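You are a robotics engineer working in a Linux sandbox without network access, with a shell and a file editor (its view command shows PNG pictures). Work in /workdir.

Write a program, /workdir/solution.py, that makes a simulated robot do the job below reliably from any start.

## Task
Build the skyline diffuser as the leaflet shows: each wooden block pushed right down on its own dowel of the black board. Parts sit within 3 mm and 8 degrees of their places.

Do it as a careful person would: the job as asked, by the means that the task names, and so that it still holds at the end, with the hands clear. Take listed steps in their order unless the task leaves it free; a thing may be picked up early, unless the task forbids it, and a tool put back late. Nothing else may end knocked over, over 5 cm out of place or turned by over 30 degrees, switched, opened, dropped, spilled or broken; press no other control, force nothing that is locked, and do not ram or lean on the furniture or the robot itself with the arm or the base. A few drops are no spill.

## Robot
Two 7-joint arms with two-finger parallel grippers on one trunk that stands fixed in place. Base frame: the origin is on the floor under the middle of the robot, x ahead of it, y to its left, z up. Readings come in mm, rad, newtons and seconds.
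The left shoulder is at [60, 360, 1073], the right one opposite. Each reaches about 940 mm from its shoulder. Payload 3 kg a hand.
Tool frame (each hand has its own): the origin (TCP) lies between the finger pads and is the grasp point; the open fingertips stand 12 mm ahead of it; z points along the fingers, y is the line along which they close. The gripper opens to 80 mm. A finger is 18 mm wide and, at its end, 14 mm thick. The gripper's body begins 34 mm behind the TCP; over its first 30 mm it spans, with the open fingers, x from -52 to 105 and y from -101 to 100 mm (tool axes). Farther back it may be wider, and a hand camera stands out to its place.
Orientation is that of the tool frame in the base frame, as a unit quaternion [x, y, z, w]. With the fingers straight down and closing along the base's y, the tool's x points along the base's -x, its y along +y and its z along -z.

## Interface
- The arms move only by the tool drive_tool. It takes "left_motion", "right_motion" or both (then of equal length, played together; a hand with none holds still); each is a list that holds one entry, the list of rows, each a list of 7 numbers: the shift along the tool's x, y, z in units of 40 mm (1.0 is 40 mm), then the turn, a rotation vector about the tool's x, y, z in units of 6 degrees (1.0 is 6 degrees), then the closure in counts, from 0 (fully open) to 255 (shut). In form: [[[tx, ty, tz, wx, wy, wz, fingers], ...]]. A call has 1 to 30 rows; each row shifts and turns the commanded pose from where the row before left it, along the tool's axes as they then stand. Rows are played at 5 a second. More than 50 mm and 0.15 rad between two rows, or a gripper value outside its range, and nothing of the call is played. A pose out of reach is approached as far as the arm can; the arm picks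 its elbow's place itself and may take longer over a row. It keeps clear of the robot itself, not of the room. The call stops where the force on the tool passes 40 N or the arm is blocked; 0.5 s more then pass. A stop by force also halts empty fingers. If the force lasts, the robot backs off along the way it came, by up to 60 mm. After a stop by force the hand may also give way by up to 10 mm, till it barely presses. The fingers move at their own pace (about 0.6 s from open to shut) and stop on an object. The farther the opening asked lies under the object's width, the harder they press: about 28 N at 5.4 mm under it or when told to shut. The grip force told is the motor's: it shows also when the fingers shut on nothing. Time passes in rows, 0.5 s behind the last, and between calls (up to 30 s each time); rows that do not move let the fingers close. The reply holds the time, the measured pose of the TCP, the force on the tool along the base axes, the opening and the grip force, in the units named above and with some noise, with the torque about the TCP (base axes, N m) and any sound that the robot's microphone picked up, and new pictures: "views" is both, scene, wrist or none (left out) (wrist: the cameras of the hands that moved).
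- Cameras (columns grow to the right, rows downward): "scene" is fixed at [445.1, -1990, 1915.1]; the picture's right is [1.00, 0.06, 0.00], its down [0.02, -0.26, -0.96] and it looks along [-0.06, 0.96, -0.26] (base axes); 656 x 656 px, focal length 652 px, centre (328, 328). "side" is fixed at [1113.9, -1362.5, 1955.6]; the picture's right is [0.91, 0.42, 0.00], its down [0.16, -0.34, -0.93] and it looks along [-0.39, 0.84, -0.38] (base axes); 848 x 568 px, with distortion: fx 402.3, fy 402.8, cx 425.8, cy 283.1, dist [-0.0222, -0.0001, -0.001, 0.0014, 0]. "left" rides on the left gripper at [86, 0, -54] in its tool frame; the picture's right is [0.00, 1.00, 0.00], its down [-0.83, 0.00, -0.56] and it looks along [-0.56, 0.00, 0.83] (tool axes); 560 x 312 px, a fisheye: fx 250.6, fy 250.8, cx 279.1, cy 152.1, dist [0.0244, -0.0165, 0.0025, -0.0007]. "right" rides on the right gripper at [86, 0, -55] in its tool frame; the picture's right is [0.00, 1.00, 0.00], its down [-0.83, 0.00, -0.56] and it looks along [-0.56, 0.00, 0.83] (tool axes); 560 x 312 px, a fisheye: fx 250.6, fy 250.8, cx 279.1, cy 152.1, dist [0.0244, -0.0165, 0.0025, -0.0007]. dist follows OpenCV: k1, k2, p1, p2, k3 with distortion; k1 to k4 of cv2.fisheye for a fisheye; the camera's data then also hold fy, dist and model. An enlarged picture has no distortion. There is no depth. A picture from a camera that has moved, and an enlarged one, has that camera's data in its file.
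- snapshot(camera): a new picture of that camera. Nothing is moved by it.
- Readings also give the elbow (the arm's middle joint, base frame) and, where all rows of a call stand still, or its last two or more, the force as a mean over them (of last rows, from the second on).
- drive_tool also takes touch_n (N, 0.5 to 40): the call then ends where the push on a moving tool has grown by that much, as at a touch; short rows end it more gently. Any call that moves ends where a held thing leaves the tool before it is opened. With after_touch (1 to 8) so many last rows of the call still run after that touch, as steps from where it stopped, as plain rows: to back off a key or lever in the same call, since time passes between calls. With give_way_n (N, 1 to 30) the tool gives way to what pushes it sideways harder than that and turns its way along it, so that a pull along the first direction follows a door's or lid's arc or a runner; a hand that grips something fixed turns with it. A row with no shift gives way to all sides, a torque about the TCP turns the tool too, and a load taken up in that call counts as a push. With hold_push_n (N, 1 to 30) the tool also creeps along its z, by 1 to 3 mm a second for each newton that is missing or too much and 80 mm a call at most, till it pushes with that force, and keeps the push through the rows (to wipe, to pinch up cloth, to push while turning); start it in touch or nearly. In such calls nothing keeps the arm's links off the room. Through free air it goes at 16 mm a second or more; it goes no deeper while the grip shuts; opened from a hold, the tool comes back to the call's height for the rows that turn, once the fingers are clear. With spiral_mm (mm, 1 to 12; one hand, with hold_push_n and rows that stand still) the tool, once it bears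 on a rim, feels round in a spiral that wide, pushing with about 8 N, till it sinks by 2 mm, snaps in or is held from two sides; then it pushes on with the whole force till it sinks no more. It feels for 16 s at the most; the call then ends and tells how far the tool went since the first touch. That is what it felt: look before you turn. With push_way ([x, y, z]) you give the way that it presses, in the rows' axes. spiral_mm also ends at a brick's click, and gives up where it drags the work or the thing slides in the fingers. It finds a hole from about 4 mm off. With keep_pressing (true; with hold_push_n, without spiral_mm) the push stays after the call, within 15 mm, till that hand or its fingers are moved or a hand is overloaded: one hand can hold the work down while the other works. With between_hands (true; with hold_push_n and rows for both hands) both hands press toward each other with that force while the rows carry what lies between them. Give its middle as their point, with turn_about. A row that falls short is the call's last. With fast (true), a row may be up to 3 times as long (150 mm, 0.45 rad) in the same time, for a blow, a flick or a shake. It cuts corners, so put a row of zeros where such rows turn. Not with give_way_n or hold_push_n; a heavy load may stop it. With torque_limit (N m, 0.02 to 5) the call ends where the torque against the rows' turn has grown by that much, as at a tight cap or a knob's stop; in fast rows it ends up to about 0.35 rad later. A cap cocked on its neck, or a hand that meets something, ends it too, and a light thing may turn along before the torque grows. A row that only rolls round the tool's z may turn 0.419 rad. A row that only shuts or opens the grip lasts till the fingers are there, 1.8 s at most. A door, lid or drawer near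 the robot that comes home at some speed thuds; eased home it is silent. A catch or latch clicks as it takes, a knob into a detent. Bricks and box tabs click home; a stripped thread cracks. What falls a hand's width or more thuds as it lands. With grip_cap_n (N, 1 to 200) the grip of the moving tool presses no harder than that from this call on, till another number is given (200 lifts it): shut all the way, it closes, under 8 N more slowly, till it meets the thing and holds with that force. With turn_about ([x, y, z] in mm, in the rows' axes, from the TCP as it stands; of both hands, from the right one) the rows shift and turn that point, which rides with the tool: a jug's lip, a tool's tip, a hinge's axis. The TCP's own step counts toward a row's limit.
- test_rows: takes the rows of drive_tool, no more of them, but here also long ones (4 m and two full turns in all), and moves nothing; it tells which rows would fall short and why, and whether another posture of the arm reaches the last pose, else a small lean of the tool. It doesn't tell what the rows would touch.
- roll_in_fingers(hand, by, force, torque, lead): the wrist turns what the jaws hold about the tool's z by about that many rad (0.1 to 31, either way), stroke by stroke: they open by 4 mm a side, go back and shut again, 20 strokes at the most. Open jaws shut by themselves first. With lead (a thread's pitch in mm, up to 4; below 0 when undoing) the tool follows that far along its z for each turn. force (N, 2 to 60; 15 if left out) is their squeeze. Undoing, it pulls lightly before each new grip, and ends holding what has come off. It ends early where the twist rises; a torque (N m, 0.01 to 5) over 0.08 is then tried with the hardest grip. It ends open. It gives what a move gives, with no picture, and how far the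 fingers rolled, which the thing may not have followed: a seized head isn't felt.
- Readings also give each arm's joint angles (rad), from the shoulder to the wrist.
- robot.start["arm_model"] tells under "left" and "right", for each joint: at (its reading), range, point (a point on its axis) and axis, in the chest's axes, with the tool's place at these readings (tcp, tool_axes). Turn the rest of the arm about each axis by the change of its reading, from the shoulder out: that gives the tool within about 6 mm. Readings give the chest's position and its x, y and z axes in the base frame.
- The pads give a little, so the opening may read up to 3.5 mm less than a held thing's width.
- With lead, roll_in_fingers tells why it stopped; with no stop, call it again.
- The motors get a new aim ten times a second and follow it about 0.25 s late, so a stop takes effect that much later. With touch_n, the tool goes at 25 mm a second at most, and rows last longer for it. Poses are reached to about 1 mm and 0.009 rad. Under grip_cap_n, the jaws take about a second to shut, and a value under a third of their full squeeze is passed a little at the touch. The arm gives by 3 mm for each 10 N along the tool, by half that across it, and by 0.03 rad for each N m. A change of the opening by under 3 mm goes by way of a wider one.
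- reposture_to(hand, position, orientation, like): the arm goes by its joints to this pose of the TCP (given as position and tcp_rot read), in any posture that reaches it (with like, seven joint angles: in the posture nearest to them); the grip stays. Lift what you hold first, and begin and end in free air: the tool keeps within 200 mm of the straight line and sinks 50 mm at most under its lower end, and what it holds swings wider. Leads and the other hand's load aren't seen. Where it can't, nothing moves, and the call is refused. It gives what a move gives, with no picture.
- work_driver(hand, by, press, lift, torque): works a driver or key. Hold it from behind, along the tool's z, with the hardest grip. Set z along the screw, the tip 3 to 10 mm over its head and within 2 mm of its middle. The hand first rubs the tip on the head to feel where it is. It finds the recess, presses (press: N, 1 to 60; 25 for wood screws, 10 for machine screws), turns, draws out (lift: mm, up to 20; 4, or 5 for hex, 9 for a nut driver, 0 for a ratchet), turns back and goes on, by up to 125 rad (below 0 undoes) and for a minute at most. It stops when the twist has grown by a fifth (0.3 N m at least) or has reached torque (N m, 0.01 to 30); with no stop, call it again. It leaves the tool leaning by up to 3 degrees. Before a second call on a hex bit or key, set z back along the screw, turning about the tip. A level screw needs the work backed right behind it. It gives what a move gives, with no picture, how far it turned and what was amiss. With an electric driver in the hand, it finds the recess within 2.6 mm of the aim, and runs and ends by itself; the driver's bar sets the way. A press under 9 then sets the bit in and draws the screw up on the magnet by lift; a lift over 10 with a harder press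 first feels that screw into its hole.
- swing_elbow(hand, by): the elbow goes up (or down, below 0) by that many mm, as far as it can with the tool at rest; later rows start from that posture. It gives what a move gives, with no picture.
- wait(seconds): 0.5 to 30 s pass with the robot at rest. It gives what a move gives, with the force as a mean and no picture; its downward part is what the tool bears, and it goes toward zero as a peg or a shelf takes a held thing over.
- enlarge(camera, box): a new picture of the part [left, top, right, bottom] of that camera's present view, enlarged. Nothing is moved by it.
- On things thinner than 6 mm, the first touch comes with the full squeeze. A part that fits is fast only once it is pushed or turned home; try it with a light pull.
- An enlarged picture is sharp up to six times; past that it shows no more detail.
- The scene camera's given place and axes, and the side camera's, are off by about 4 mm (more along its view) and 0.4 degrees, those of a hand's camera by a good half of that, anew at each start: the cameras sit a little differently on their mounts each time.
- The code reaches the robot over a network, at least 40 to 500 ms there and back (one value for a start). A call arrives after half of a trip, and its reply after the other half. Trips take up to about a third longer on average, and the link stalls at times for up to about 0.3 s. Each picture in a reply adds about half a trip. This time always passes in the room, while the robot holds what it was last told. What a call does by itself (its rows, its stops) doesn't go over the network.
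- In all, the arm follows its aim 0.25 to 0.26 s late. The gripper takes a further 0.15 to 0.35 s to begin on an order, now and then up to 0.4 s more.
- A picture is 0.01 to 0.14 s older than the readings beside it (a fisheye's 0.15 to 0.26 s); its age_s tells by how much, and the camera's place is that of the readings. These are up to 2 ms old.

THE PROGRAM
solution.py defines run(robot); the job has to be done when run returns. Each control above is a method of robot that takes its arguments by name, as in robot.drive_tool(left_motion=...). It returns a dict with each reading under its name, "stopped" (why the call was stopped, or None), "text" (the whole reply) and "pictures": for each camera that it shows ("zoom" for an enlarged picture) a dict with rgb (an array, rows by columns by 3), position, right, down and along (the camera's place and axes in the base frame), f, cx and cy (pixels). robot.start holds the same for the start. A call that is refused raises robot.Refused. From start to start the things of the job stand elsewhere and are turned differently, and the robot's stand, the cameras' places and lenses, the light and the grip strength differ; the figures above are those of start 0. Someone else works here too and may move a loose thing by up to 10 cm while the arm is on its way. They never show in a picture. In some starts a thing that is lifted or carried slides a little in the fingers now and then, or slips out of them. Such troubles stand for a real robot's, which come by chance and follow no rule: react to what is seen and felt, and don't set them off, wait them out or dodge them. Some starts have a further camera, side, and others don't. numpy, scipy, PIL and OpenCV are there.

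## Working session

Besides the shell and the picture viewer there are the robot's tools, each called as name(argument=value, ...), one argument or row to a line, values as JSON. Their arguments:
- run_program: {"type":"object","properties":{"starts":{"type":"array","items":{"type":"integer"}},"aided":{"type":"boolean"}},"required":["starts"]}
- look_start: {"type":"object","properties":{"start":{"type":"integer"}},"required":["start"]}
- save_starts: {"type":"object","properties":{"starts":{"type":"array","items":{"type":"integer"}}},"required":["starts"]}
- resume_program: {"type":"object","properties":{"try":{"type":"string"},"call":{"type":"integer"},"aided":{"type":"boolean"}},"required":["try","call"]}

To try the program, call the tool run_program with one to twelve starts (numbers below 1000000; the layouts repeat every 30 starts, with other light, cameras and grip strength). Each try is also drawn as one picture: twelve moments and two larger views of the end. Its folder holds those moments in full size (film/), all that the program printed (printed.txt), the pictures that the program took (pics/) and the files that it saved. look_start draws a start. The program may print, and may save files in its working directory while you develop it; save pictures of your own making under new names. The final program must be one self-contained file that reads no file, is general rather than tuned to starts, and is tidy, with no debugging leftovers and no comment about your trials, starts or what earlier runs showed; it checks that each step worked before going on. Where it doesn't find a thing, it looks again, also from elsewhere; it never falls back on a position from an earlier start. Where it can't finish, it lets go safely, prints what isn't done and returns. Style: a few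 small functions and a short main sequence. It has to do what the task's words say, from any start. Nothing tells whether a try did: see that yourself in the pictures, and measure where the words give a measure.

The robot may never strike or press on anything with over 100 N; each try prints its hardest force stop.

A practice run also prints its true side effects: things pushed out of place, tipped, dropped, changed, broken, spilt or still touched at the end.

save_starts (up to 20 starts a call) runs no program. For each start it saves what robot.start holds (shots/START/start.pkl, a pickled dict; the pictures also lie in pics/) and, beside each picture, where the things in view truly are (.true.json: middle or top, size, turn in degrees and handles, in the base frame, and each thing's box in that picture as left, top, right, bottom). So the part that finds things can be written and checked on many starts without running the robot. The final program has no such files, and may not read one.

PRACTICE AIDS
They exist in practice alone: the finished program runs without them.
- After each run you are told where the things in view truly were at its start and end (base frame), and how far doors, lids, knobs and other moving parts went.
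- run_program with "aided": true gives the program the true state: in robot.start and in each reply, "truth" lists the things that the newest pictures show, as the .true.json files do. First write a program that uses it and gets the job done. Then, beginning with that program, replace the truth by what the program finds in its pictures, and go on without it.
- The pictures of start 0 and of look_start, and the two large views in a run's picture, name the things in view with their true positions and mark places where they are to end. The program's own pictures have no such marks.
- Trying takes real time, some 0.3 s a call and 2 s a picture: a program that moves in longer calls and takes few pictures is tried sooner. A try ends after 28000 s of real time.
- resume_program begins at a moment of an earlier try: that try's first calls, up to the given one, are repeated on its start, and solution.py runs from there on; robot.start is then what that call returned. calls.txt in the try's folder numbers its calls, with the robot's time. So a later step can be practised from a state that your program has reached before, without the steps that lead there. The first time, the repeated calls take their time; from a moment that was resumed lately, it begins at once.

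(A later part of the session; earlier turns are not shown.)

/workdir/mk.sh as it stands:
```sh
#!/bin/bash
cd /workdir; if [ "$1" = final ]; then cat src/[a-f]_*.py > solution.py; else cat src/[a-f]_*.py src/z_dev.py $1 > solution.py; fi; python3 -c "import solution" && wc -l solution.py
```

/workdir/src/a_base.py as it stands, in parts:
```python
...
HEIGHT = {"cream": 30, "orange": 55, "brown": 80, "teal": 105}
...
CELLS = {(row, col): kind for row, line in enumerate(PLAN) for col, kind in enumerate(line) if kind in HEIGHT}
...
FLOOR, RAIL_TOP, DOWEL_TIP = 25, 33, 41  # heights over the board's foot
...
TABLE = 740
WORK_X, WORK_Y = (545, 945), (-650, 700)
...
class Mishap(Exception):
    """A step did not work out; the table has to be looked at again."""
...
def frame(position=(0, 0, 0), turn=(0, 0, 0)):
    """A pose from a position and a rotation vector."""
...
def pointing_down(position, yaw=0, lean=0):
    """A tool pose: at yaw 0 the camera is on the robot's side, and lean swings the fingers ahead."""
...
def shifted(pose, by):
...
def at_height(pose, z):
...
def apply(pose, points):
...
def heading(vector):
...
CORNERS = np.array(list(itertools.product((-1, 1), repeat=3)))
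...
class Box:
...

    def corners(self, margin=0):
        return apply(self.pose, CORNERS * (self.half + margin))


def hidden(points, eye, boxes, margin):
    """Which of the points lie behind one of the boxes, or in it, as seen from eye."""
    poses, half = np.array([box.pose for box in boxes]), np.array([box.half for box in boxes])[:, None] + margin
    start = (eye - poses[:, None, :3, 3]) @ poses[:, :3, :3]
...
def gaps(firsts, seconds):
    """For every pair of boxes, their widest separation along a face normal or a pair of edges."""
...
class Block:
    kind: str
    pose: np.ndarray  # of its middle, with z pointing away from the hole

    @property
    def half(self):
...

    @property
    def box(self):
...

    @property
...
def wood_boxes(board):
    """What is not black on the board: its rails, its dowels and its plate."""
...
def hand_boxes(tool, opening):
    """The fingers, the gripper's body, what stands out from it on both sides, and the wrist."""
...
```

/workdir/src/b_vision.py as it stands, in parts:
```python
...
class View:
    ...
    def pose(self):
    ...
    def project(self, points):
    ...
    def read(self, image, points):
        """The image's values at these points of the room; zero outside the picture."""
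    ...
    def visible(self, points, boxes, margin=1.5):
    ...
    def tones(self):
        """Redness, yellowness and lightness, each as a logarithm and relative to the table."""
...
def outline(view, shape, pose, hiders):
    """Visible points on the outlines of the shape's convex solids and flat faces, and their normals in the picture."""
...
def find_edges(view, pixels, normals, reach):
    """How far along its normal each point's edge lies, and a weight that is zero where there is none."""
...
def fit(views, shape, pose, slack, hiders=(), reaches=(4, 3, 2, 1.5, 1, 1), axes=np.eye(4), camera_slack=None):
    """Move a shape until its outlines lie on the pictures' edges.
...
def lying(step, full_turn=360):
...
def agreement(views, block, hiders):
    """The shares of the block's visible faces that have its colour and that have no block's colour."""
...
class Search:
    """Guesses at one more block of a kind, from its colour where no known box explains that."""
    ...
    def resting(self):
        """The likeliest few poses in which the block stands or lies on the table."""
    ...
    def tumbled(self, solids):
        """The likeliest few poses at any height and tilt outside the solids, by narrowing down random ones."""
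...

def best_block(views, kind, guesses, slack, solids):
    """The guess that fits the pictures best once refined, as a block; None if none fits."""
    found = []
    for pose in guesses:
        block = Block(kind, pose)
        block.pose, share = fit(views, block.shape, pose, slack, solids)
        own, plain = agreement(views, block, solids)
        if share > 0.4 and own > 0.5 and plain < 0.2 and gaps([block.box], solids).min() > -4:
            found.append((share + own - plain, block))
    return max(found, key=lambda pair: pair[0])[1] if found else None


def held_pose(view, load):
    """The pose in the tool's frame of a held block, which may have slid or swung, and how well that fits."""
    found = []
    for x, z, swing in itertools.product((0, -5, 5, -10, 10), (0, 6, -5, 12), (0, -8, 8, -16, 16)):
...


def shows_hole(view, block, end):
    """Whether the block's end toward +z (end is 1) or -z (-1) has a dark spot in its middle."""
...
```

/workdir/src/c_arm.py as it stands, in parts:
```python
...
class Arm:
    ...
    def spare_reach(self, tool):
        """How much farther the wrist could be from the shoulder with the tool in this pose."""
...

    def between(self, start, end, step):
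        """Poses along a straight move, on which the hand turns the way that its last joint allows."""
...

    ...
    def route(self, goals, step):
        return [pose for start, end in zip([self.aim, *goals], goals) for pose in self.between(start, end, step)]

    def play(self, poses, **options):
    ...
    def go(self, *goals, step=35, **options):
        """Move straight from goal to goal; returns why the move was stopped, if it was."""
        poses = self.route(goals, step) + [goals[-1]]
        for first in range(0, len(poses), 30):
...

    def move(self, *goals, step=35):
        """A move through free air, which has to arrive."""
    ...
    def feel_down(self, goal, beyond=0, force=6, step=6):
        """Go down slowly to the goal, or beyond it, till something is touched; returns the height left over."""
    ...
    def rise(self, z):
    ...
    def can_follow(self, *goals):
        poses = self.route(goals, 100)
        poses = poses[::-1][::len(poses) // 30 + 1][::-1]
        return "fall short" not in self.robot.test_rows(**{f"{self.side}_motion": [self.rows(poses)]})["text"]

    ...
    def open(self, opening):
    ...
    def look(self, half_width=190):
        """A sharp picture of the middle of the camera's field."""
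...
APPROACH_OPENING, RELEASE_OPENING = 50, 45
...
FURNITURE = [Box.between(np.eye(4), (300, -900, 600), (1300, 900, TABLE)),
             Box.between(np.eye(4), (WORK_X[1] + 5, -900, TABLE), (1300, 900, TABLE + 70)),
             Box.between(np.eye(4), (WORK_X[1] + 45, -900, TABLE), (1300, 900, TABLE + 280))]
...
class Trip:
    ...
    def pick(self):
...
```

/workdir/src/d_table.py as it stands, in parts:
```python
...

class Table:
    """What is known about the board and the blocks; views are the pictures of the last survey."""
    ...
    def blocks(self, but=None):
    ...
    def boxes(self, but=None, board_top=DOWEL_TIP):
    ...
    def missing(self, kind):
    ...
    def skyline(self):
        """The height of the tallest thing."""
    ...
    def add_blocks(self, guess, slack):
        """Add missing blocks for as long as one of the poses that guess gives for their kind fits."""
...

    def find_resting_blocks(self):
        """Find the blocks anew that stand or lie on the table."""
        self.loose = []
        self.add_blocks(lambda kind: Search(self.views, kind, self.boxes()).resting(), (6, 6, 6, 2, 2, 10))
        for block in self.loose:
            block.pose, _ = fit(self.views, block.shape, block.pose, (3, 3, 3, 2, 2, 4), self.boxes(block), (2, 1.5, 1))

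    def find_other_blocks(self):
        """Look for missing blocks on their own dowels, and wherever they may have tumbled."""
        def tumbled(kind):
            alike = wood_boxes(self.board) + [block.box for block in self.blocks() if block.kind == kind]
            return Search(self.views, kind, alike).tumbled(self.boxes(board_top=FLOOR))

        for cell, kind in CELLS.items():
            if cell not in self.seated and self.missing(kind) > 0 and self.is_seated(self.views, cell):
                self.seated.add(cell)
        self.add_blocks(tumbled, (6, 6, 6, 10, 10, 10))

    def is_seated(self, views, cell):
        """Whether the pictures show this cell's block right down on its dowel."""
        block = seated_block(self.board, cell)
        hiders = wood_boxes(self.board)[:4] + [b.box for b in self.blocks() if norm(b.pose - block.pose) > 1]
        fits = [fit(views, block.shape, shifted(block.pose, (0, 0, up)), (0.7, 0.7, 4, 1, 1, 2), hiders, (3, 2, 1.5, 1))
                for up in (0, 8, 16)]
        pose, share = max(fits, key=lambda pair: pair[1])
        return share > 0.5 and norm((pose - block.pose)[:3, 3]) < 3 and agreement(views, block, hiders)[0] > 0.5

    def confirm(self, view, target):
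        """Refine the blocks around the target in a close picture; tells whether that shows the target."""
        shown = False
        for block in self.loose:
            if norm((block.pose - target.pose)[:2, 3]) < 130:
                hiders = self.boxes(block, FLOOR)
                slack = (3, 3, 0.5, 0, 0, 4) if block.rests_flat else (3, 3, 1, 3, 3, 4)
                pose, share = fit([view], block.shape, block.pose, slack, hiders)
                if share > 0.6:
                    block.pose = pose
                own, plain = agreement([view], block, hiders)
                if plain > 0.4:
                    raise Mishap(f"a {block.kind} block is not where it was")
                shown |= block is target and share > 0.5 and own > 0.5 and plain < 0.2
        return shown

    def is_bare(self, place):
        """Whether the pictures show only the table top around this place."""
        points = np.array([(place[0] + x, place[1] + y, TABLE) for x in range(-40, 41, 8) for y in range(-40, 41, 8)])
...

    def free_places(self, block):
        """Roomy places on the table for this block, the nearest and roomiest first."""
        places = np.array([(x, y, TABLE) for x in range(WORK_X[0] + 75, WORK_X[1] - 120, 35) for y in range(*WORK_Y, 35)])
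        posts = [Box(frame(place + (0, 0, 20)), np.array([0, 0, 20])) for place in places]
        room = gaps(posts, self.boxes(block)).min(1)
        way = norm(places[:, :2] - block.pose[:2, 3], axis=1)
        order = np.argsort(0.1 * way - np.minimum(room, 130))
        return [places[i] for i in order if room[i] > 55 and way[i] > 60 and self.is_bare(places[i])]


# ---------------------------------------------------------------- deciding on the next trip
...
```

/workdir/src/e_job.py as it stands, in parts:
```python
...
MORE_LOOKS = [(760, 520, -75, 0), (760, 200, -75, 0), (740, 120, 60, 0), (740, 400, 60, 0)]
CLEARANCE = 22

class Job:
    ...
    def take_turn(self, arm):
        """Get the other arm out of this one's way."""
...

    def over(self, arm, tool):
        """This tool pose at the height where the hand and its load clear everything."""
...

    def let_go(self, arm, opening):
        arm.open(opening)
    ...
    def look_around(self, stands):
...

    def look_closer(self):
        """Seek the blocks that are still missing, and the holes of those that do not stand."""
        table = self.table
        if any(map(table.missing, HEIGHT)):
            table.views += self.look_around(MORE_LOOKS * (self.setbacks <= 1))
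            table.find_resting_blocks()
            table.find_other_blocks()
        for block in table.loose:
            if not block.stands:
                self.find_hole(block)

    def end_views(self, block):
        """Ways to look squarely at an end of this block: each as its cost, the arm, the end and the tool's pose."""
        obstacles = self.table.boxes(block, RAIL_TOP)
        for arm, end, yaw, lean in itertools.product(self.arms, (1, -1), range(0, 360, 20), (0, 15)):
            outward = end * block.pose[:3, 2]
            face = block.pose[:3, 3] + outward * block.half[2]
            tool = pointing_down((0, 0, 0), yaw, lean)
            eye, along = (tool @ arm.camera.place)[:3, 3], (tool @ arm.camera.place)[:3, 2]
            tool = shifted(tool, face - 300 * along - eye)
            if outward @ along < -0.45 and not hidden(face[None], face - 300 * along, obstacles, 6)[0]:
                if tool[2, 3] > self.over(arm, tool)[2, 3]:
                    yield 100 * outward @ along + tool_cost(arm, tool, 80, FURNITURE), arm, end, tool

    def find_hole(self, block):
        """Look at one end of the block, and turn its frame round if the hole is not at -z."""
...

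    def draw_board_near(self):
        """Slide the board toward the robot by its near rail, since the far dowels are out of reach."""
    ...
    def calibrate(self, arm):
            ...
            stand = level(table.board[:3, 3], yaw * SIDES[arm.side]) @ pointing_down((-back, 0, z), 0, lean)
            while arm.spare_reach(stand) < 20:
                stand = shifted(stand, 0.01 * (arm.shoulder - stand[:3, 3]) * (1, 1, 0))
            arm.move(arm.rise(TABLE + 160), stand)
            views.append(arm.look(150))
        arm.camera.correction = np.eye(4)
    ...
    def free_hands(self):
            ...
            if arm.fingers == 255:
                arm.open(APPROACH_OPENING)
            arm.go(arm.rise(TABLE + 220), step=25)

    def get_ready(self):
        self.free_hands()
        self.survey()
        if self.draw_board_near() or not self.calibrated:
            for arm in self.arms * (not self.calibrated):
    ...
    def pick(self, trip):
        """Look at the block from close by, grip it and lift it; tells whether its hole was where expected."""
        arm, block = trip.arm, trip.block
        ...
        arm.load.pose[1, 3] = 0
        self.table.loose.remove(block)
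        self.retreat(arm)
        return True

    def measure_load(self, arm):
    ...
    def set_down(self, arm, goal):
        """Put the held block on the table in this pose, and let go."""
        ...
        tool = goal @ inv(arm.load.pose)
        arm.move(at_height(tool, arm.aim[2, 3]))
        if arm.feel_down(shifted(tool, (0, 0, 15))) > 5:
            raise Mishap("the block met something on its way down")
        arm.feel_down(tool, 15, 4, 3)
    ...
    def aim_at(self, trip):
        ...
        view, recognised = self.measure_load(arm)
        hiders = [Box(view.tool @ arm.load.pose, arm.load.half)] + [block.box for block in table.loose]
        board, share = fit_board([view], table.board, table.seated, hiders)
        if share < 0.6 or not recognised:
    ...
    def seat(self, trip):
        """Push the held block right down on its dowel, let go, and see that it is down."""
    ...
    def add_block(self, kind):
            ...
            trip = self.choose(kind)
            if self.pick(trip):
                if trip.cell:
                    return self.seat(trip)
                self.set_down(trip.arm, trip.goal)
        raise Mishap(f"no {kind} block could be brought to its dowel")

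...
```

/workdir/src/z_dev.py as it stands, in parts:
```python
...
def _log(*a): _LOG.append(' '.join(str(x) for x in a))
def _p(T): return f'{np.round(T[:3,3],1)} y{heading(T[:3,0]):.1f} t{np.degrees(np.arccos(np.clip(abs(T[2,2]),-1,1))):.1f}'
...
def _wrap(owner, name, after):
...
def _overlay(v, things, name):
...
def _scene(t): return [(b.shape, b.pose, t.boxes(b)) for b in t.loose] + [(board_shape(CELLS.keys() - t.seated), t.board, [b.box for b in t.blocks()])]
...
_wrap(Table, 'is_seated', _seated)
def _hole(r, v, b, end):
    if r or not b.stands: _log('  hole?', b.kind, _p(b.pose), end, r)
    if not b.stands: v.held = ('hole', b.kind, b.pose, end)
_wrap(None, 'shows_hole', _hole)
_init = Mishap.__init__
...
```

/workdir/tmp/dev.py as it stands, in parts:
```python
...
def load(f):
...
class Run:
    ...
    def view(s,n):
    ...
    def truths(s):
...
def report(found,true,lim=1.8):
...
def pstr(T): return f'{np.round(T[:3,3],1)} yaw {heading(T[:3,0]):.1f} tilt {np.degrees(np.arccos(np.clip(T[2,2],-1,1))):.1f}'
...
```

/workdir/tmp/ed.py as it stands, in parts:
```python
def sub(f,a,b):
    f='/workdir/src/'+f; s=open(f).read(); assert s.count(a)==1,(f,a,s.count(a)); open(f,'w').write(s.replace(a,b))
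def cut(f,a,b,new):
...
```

View /workdir/tmp/a.png

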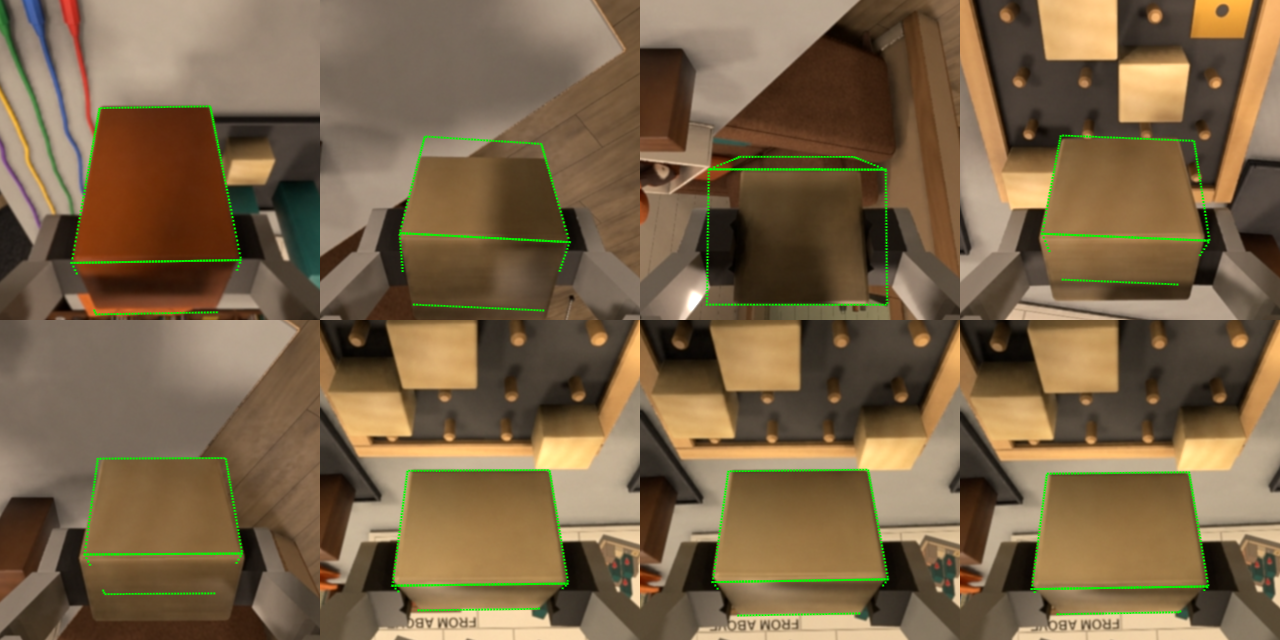

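```bash
cd /workdir; cat > tmp/t7.py <<'E'
exec(open('/workdir/tmp/dev.py').read())
def stats(vs,b,h=()):
    P=[];
    for v in vs:
        pts,n=outline(v,b.shape,b.pose,h)
        if not len(pts): continue
        px=v.project(apply(b.pose,pts)); sc=v.f/np.median(apply(inv(v.pose)@b.pose,pts)[:,2]); m,w=find_edges(v,px,n,max(.7*sc,1.5)); P+=list(np.where(abs(m)<max(.8*sc,1),w,0))
    P=np.array(P); return '/'.join('%2.0f'%(99*x) for x in ((P>0).mean(),(P>.2).mean(),(P>.4).mean(),P.mean()))
for name in ('011_start15','010_start8'):
    R=Run(name); out=[]
    for m in R.meta:
        h=m.get('held')
        if not h or h[0] in('close','seat','hole'): continue
        kind,prior,res=h[-3:]; v=R.view(m['n'])
        if (v.tool@res)[2,3]<840: continue
        p,sh=held_pose(v,Block(kind,prior)); out.append(f"{m['n']}{kind[0]} {stats([v],Block(kind,v.tool@p))}")
    print(name,'; '.join(out))
R=Run('011_start15'); _,B,true=R.truths()[0]; B[:2,3]=665,120; vs=[R.view(i) for i in range(14,20)]; T=Table(); T.board=B; T.loose=true
for t in true:
    h=T.boxes(t); out=[]
    for g in [t.pose]+[shifted(l,(*t.pose[:2,3],745)) for l in lying(90,180)]*(t.kind=='cream')+[shifted(t.pose,(-100,20,-5))]:
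        p,sh=fit(vs,t.shape,g,(6,6,6,2,2,10),h); out.append(stats(vs,Block(t.kind,p),h))
    print(t.kind[0],*out,end=' | ')
E
python3 tmp/t7.py
```

```text
011_start15 24c 93/93/91/88; 28o 97/96/84/78; 31o 97/97/97/90; 34c 96/95/93/88; 47c 98/98/97/94; 51b 98/97/95/89; 54b 91/77/67/66; 57c 90/84/75/69; 60c 87/84/83/83; 63c 74/68/67/66; 66c 90/79/75/75; 67c 90/88/86/83; 68c 91/80/74/75; 69c 83/72/71/66; 79c 99/99/98/95; 82c 99/99/99/98
010_start8 15c 99/99/99/98; 29c 98/98/98/98; 32c 99/98/97/95; 35c 97/97/97/97; 37c 96/96/96/96; 39c 97/97/97/97; 41c 97/97/96/95; 50c 95/95/95/95; 53o 99/99/99/98; 55o 99/99/99/98; 58o 99/99/99/99; 61o 96/84/74/72; 64b 99/99/90/90; 67b 99/99/98/96; 70b 91/91/88/84; 79b 98/98/97/94; 80b 98/97/96/92; 81b 98/97/97/93; 82b 98/98/97/93; 90b 99/99/98/96; 93t 96/91/86/83; 96t 99/98/93/89; 98t 98/98/96/91; 101t 98/97/87/85; 104t 98/98/94/88
c 68/68/67/66 44/38/35/35 45/41/39/40  0/ 0/ 0/ 0 | c 68/67/67/67 42/36/33/33 41/38/37/37  4/ 0/ 0/ 0 | c 71/70/70/70 53/51/49/49 50/48/43/44  0/ 0/ 0/ 0 | c 74/74/73/72 44/40/35/36 52/50/48/48  0/ 0/ 0/ 0 | o 76/76/75/75  0/ 0/ 0/ 0 | o 72/72/71/70  1/ 0/ 0/ 0 | o 78/78/77/76  0/ 0/ 0/ 0 | b 85/84/82/77  2/ 1/ 1/ 1 | b 76/76/74/71 39/33/31/30 | b 79/77/76/74 32/26/24/24 | b 84/82/80/78 29/20/16/16 | t 90/89/86/85 43/39/37/36 | t 80/79/77/75 36/31/28/27 | t 75/71/69/68 33/28/24/24 | t 90/90/89/87 37/32/27/28 | 
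```

```bash
cd /workdir; python3 - <<'E'
exec(open('/workdir/tmp/ed.py').read())
sub(A,'''    pose: np.ndarray  # of its middle, with z pointing away from the hole
''','''    pose: np.ndarray  # of its middle, with z pointing away from the hole
    sure: bool = True  # if not, it needs a close look
''')
sub(A,'''    def corners(self, margin=0):
        return apply(self.pose, CORNERS * (self.half + margin))
''','''    def corners(self, margin=0):
        return apply(self.pose, CORNERS * (self.half + margin))

    def column(self):
        """An upright box of great height around this one."""
        return Box.between(np.eye(4), self.corners().min(0) - (0, 0, 2000), self.corners().max(0) + (0, 0, 2000))
''')
cut(B,'def best_block(','def held_pose','''def best_block(views, kind, guesses, slack, solids):
    """The guess that fits the pictures best once refined, and rests on something; None if none does."""
    found = []
    for pose in guesses:
        block = Block(kind, pose, sure=False)
        block.pose, share = fit(views, block.shape, pose, slack, solids)
        own, plain = agreement(views, block, solids)
        gap = gaps([block.box], solids).min()
        supported = gap > -5 and block.bottom > TABLE - 6 and (gap < 20 or block.bottom < TABLE + 12)
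        if supported and share > 0.45 and own > 0.5 and plain < 0.25:
            found.append((share + 0.5 * (own - plain) + 0.05 * block.stands, block))
    return max(found, key=lambda pair: pair[0])[1] if found else None


''')
cut(B,'def shows_hole(',None,'''def shows_hole(view, block, end, hiders):
    """Whether the block's end toward +z (end is 1) or -z (-1) has a dark spot in its middle; None if not in view."""
    disc = np.array([(r * np.cos(a), r * np.sin(a), 0) for r in (0.5, 1) for a in np.arange(8) * np.pi / 4])
    middle = np.array([0, 0, end * block.half[2]])
    eye = apply(inv(block.pose), view.eye) - middle
    if end * eye[2] < 0.35 * norm(eye) or not view.visible(apply(block.pose, middle + 8 * disc), hiders).all():
        return None
    middles = middle + np.array([(x, y, 0) for x in range(-3, 4) for y in range(-3, 4)])[:, None]
    spot, around = (view.read(view.tones[2], apply(block.pose, middles + disc * r)) for r in (2.5, 11))
    return (np.percentile(around, 25, axis=1) - spot.mean(1)).max() > 0.3
''')
sub(C,'''    def between(self, start''','''    def within_reach(self, tool):
        """This pose, drawn toward the shoulder as far as needed."""
        while self.spare_reach(tool) < 20:
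            tool = shifted(tool, 0.01 * (self.shoulder - tool[:3, 3]))
        return tool

    def boxes(self, tool):
        """What the hand and its load take up at this pose."""
        return hand_boxes(tool, self.opening) + ([Box(tool @ self.load.pose, self.load.half)] if self.load else [])

    def between(self, start''')
sub(C,'''        return [pose for start, end in zip([self.aim, *goals], goals) for pose in self.between(start, end, step)]
''','''        """Poses that lead from goal to goal, with a short halt at each."""
        legs = [(start, end) for start, end in zip([self.aim, *goals], goals) if norm(end - start) > 1e-6]
        return [pose for start, end in legs for pose in self.between(start, end, step) + [end]] or [goals[-1]]
''')
sub(C,"poses = self.route(goals, step) + [goals[-1]]","poses = self.route(goals, step)")
sub(C,'''        poses = self.route(goals, 100)
        poses = poses[::-1][::len(poses) // 30 + 1][::-1]
''','''        legs = [self.between(start, end, 100) for start, end in zip([self.aim, *goals], goals)]
        poses = [pose for leg in legs for pose in leg[::-(len(leg) // 6 + 1)][::-1]]
''')
cut(D,'    def find_resting_blocks','    def is_seated','''    def find_resting_blocks(self):
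        """Keep the blocks that are still where they were, and seek the others on the table."""
        before, self.loose = self.loose, []
        board, known = self.boxes(board_top=FLOOR), [block for block in before if block.sure]
        for block in known:
            solids = board + [other.box for other in known if other is not block]
            again = best_block(self.views, block.kind, [block.pose], (2, 2, 1, 0.5, 0.5, 2), solids)
            if again and norm((again.pose - block.pose)[:3, 3]) < 5:
                self.loose.append(block)
        self.add_blocks(lambda kind: Search(self.views, kind, self.boxes()).resting(), (6, 6, 6, 2, 2, 10))
        for block in self.loose:
            if not block.sure:
                block.pose, _ = fit(self.views, block.shape, block.pose, (3, 3, 3, 2, 2, 4), self.boxes(block, FLOOR))

    def search(self, views, kind):
        """A search that passes over only what has the same colour."""
        return Search(views, kind, wood_boxes(self.board) + [b.box for b in self.blocks() if b.kind == kind])

    def find_other_blocks(self):
        """Look for missing blocks on their own dowels, and wherever they may have tumbled."""
        for cell, kind in CELLS.items():
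            if cell not in self.seated and self.missing(kind) > 0 and self.is_seated(self.views, cell):
                self.seated.add(cell)
        self.add_blocks(lambda kind: self.search(self.views, kind).tumbled(self.boxes(board_top=FLOOR)), ANY_TILT)

    def examine(self, views, block):
        """Settle from close pictures whether the block is there, how it rests and at which end its hole is."""
        self.loose.remove(block)
        solids, search = self.boxes(board_top=FLOOR), self.search(views, block.kind)
        block = best_block(views, block.kind, [block.pose, *search.resting(), *search.tumbled(solids)], ANY_TILT, solids)
        if block:
            upper, lower = ([shows_hole(view, block, end, solids) for view in views] for end in (1, -1))
            if upper.count(True) - upper.count(False) > lower.count(True) - lower.count(False):
                block.pose = block.pose @ UPSIDE_DOWN
            self.loose.append(block)

''')
sub(D,'''class Table:''','''ANY_TILT = (6, 6, 6, 10, 10, 10)
UPSIDE_DOWN = frame(turn=(180, 0, 0))


class Table:''')
cut(D,'    def confirm','    def is_bare','''    def confirm(self, view, target):
        """Refine the blocks around the target in a close picture; tells whether that shows the target."""
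        shown = False
        for block in self.loose:
            if norm((block.pose - target.pose)[:2, 3]) < 130:
                hiders = self.boxes(block, FLOOR)
                slack = (3, 3, 0.5, 0, 0, 4) if block.rests_flat else (3, 3, 1, 3, 3, 4)
                pose, share = fit([view], block.shape, block.pose, slack, hiders)
                if share > 0.65:
                    block.pose = pose
                own, plain = agreement([view], block, hiders)
                if plain > 0.45 and share < 0.65:
                    block.sure = False
                    raise Mishap(f"a {block.kind} block is not where it was")
                shown |= block is target and share > 0.55 and share + own - plain > 1.1
        return shown

''')
cut(D,'    def free_places','\n\n# -----','''    def free_places(self, block):
        """Places on the table for this block, first those that are near, roomy and well in from the edge."""
        places = np.array([(x, y, TABLE) for x in range(WORK_X[0] + 75, WORK_X[1] - 120, 30) for y in range(*WORK_Y, 35)])
        posts = [Box(frame(place + (0, 0, 20)), np.array([0, 0, 20])) for place in places]
        room = gaps(posts, self.boxes(block)).min(1)
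        way = norm(places[:, :2] - block.pose[:2, 3], axis=1)
        order = np.argsort(0.1 * way - np.minimum(room, 110) - np.minimum(places[:, 0] - WORK_X[0], 110))
        return [places[i] for i in order if room[i] > 55 and way[i] > 60 and self.is_bare(places[i])
                and self.is_bare(places[i] + (0, 50 * np.sign(places[i, 1]), 0))]
''')
cut(J,'    def over(self','    def let_go','''    def clear_height(self, arm, start, end):
        """How high the tool has to go between two poses: with a load as low as is safe, else over everything."""
        poses = [start] + arm.between(start, end, 25)
        moving, fixed = [box for pose in poses for box in arm.boxes(at_height(pose, 0))], FURNITURE[:1] + self.table.boxes()
        bottoms, tops = [box.corners()[:, 2].min() for box in moving], [box.corners()[:, 2].max() for box in fixed]
        near = gaps(moving, [box.column() for box in fixed]) < (CLEARANCE if arm.load else np.inf)
        return np.subtract.outer(tops, bottoms).T[near].max() + CLEARANCE

    def retreat(self, arm):
        arm.move(arm.rise(self.clear_height(arm, arm.aim, arm.aim)), step=25)

    def travel(self, arm, tool):
        """Go up as far as needed, and across to above this tool pose."""
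        height = max(self.clear_height(arm, arm.aim, tool), tool[2, 3] + 20)
        arm.move(arm.rise(height), at_height(tool, max(height, arm.aim[2, 3])), at_height(tool, height), step=30)

''')
sub(J,'CLEARANCE = 22','CLEARANCE = 16')
cut(J,'    def look_closer','    def draw_board_near','''    def look_closer(self):
        """Seek the blocks that are still missing, and inspect those that lie or have turned up anew."""
        table = self.table
        if any(map(table.missing, HEIGHT)):
            table.views += self.look_around(MORE_LOOKS * (self.setbacks <= 1))
            table.find_resting_blocks()
            table.find_other_blocks()
        for block in [block for block in table.loose if not block.sure and (self.setbacks or not block.stands)]:
            self.inspect(block)
        for block in table.loose:
            block.sure = True

    def inspect(self, block):
        place, views = block.pose[:3, 3], []
        arm = min(self.arms, key=lambda arm: norm(arm.shoulder - place))
        self.take_turn(arm)
        for yaw in (-75, 0, 75):
            tool = pointing_down((0, 0, 0), heading(place - arm.shoulder) + yaw, 10)
            tool = arm.within_reach(shifted(tool, place - apply(tool @ arm.camera.place, (0, 0, 300))))
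            tool = at_height(tool, max(tool[2, 3], self.table.skyline() + 40))
            arm.move(arm.rise(tool[2, 3]), tool)
            views.append(arm.look(80))
        self.table.examine(views, block)

''')
sub(J,'''            while arm.spare_reach(stand) < 20:
                stand = shifted(stand, 0.01 * (arm.shoulder - stand[:3, 3]) * (1, 1, 0))
            arm.move(arm.rise(TABLE + 160), stand)
''','''            arm.move(arm.rise(TABLE + 160), arm.within_reach(stand))
''')
sub(J,'''        arm.open(APPROACH_OPENING)
        self.travel(arm, trip.pick)
        view = arm.look()
        if self.table.confirm(view, block) and block.pose[2, 2] > 0.9 and shows_hole(view, block, 1):
            block.pose = block.pose @ frame(turn=(180, 0, 0))
            return False
''','''        block.sure = False
        arm.open(APPROACH_OPENING)
        self.travel(arm, trip.pick)
        view = arm.look()
        if self.table.confirm(view, block) and shows_hole(view, block, 1, self.table.boxes(block, FLOOR)):
            raise Mishap(f"the {block.kind} block is the wrong way up")
''')
sub(J,'''"""Look at the block from close by, grip it and lift it; tells whether its hole was where expected."""''','''"""Look at the block from close by, grip it and lift it."""''')
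sub(J,'''        self.table.loose.remove(block)
        self.retreat(arm)
        return True
''','''        self.table.loose.remove(block)
''')
sub(J,'''            if self.pick(trip):
                if trip.cell:
                    return self.seat(trip)
                self.set_down(trip.arm, trip.goal)
''','''            self.pick(trip)
            if trip.cell:
                return self.seat(trip)
            self.set_down(trip.arm, trip.goal)
''')
sub(J,'"""Look at the block from close by, grip it and lift it."""','"""Look at the block from close by and grip it."""')
sub(J,'''        hiders = [Box(view.tool @ arm.load.pose, arm.load.half)] + [block.box for block in table.loose]
''','''        hiders = arm.boxes(view.tool) + [block.box for block in table.loose]
''')
sub(J,'''        arm.move(at_height(tool, arm.aim[2, 3]))
        arm.feel_down(shifted(tool, (0, 0, max([DOWEL_TIP - FLOOR] + beside) + 5)))
''','''        self.travel(arm, tool)
        arm.feel_down(shifted(tool, (0, 0, max([DOWEL_TIP - FLOOR] + beside) + 5)))
''')
sub(J,'''        arm.move(at_height(tool, arm.aim[2, 3]))
        if arm.feel_down(shifted(tool, (0, 0, 15))) > 5:''','''        self.travel(arm, tool)
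        if arm.feel_down(shifted(tool, (0, 0, 12))) > 5:''')
sub(Z,'''def _hole(r, v, b, end):
    if r or not b.stands: _log('  hole?', b.kind, _p(b.pose), end, r)
    if not b.stands: v.held = ('hole', b.kind, b.pose, end)
''','''def _hole(r, v, b, end, h):
    if r or (r is not None and not b.stands): _log('  hole?', v.n, b.kind, _p(b.pose), end, r)
def _exam(r, t, views, b):
    _log('EXAMINED', b.kind, _p(b.pose), '->', len(t.loose), t.loose and (t.loose[-1].kind, _p(t.loose[-1].pose), t.loose[-1].pose[:3, 2].round(1)))
    for v in views: _overlay(v, _scene(t), 'exam')
_wrap(Table, 'examine', _exam)
''')
E
./mk.sh
cat > tmp/t8.py <<'E'
# close looks, seat checks, examine on recorded pictures
exec(open('/workdir/tmp/dev.py').read())
for name in sys.argv[1:]:
  R=Run(name); out=[]
  for m in R.meta:
    h=m.get('held')
    if not h: continue
    v=R.view(m['n'])
    if h[0]=='close':
        b=Block(h[1],h[2]); hid=[Box(*x) for x in h[3]]; b.pose,sh=fit([v],b.shape,b.pose,(3,3,.5,0,0,4),hid); o,p=agreement([v],b,hid)
        out.append(f"{m['n']}{h[1][0]} {sh:.2f}/{o:.2f}/{p:.2f} {shows_hole(v,b,1,hid)}")
    if h[0]=='seat':
        T=Table(); T.board=h[2]; T.seated=h[3]; out.append(f"{m['n']} seat {T.is_seated([v],h[1])}")
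  print('; '.join(out))
E
python3 tmp/t8.py 011_start15
cat > tmp/t9.py <<'E'
exec(open('/workdir/tmp/dev.py').read())
R=Run('011_start15'); _,B,true=R.truths()[0]; B[:2,3]=665,120; vs=[R.view(i) for i in range(14,20)]; T=Table(); T.board=B; T.views=vs
for t in true[::2]:
    T.loose=[b for b in true if b is not t]; t0=time.time(); T.find_other_blocks(); print(t.kind,report(T.loose,true,1),pstr(T.loose[-1].pose),round(time.time()-t0,1))
T.loose=list(true); t0=time.time(); T.find_resting_blocks(); print(sum(b.sure for b in T.loose),time.time()-t0); print(np.array(T.free_places(true[5]))[:12,:2].tolist())
E
python3 tmp/t9.py
```

```text
1376 solution.py
22c 0.92/1.00/0.00 False; 23c 0.98/1.00/0.00 False; 25 seat True; 26o 1.00/0.94/0.00 False; 27o 0.84/0.67/0.00 None; 29o 1.00/0.94/0.00 False; 30o 0.82/0.67/0.00 None; 32c 0.85/1.00/0.00 False; 33c 1.00/1.00/0.00 False; 35 seat True; 36b 1.00/1.00/0.00 False; 37b 1.00/0.78/0.22 False; 45c 0.97/1.00/0.00 False; 46c 0.99/1.00/0.00 False; 48 seat True; 49b 0.90/1.00/0.00 False; 50b 0.80/1.00/0.00 None; 52b 0.98/1.00/0.00 False; 53b 0.89/0.94/0.06 None; 55c 0.56/1.00/0.00 False; 56c 0.95/0.50/0.00 None; 58c 0.45/0.83/0.17 False; 59c 0.83/0.67/0.13 False; 61c 0.50/1.00/0.00 None; 62c 0.74/1.00/0.00 None; 64c 0.66/0.83/0.17 False; 65c 0.38/1.00/0.00 False; 77c 0.95/1.00/0.00 False; 78c 0.99/0.93/0.00 False; 80c 1.00/1.00/0.00 None; 81c 0.99/1.00/0.00 None; 112c 0.32/0.50/0.33 False; 113c 0.45/0.39/0.06 False
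cream n=15/15 c[773 287] [-0.7 -2.   5. ] -4 [772.3 285.  765. ] yaw 175.8 tilt 121.0 7.8
cream n=15/15 c[773 431] [-0.2  3.3 10.2] -20 [772.8 434.3 770.2] yaw -110.5 tilt 123.5 7.1
orange n=15/15 o[ 773 -139] [1.4 0.3 0.7] 1 [ 774.4 -138.7  773.2] yaw -89.2 tilt 5.1 5.3
orange n=15/15  [ 773.  -282.1  772.1] yaw -90.0 tilt 1.2 6.1
brown n=15/15 b[847 287] [-0.8  0.9 -0.5] -1 [846.2 287.9 784.5] yaw 178.7 tilt 1.5 6.5
brown n=15/15 b[846 453] [-0.4  1.9 -0.8] 3 [845.6 454.9 784.2] yaw -154.6 tilt 1.5 6.3
teal n=15/15 t[ 847 -139] [-1.   1.1 -0.3] -0 [ 846.  -137.9  797.2] yaw -0.2 tilt 179.3 7.5
teal n=15/15 t[ 847 -283] [-0.1  1.  -0.8] 0 [ 846.9 -282.   796.7] yaw -179.7 tilt 0.5 9.5
15 2.6829426288604736
[[650, 365], [650, 330], [650, 400], [650, 435], [650, 470], [770, 645], [650, 505], [650, 540], [650, 575], [650, 610], [680, 365], [680, 330]]
```

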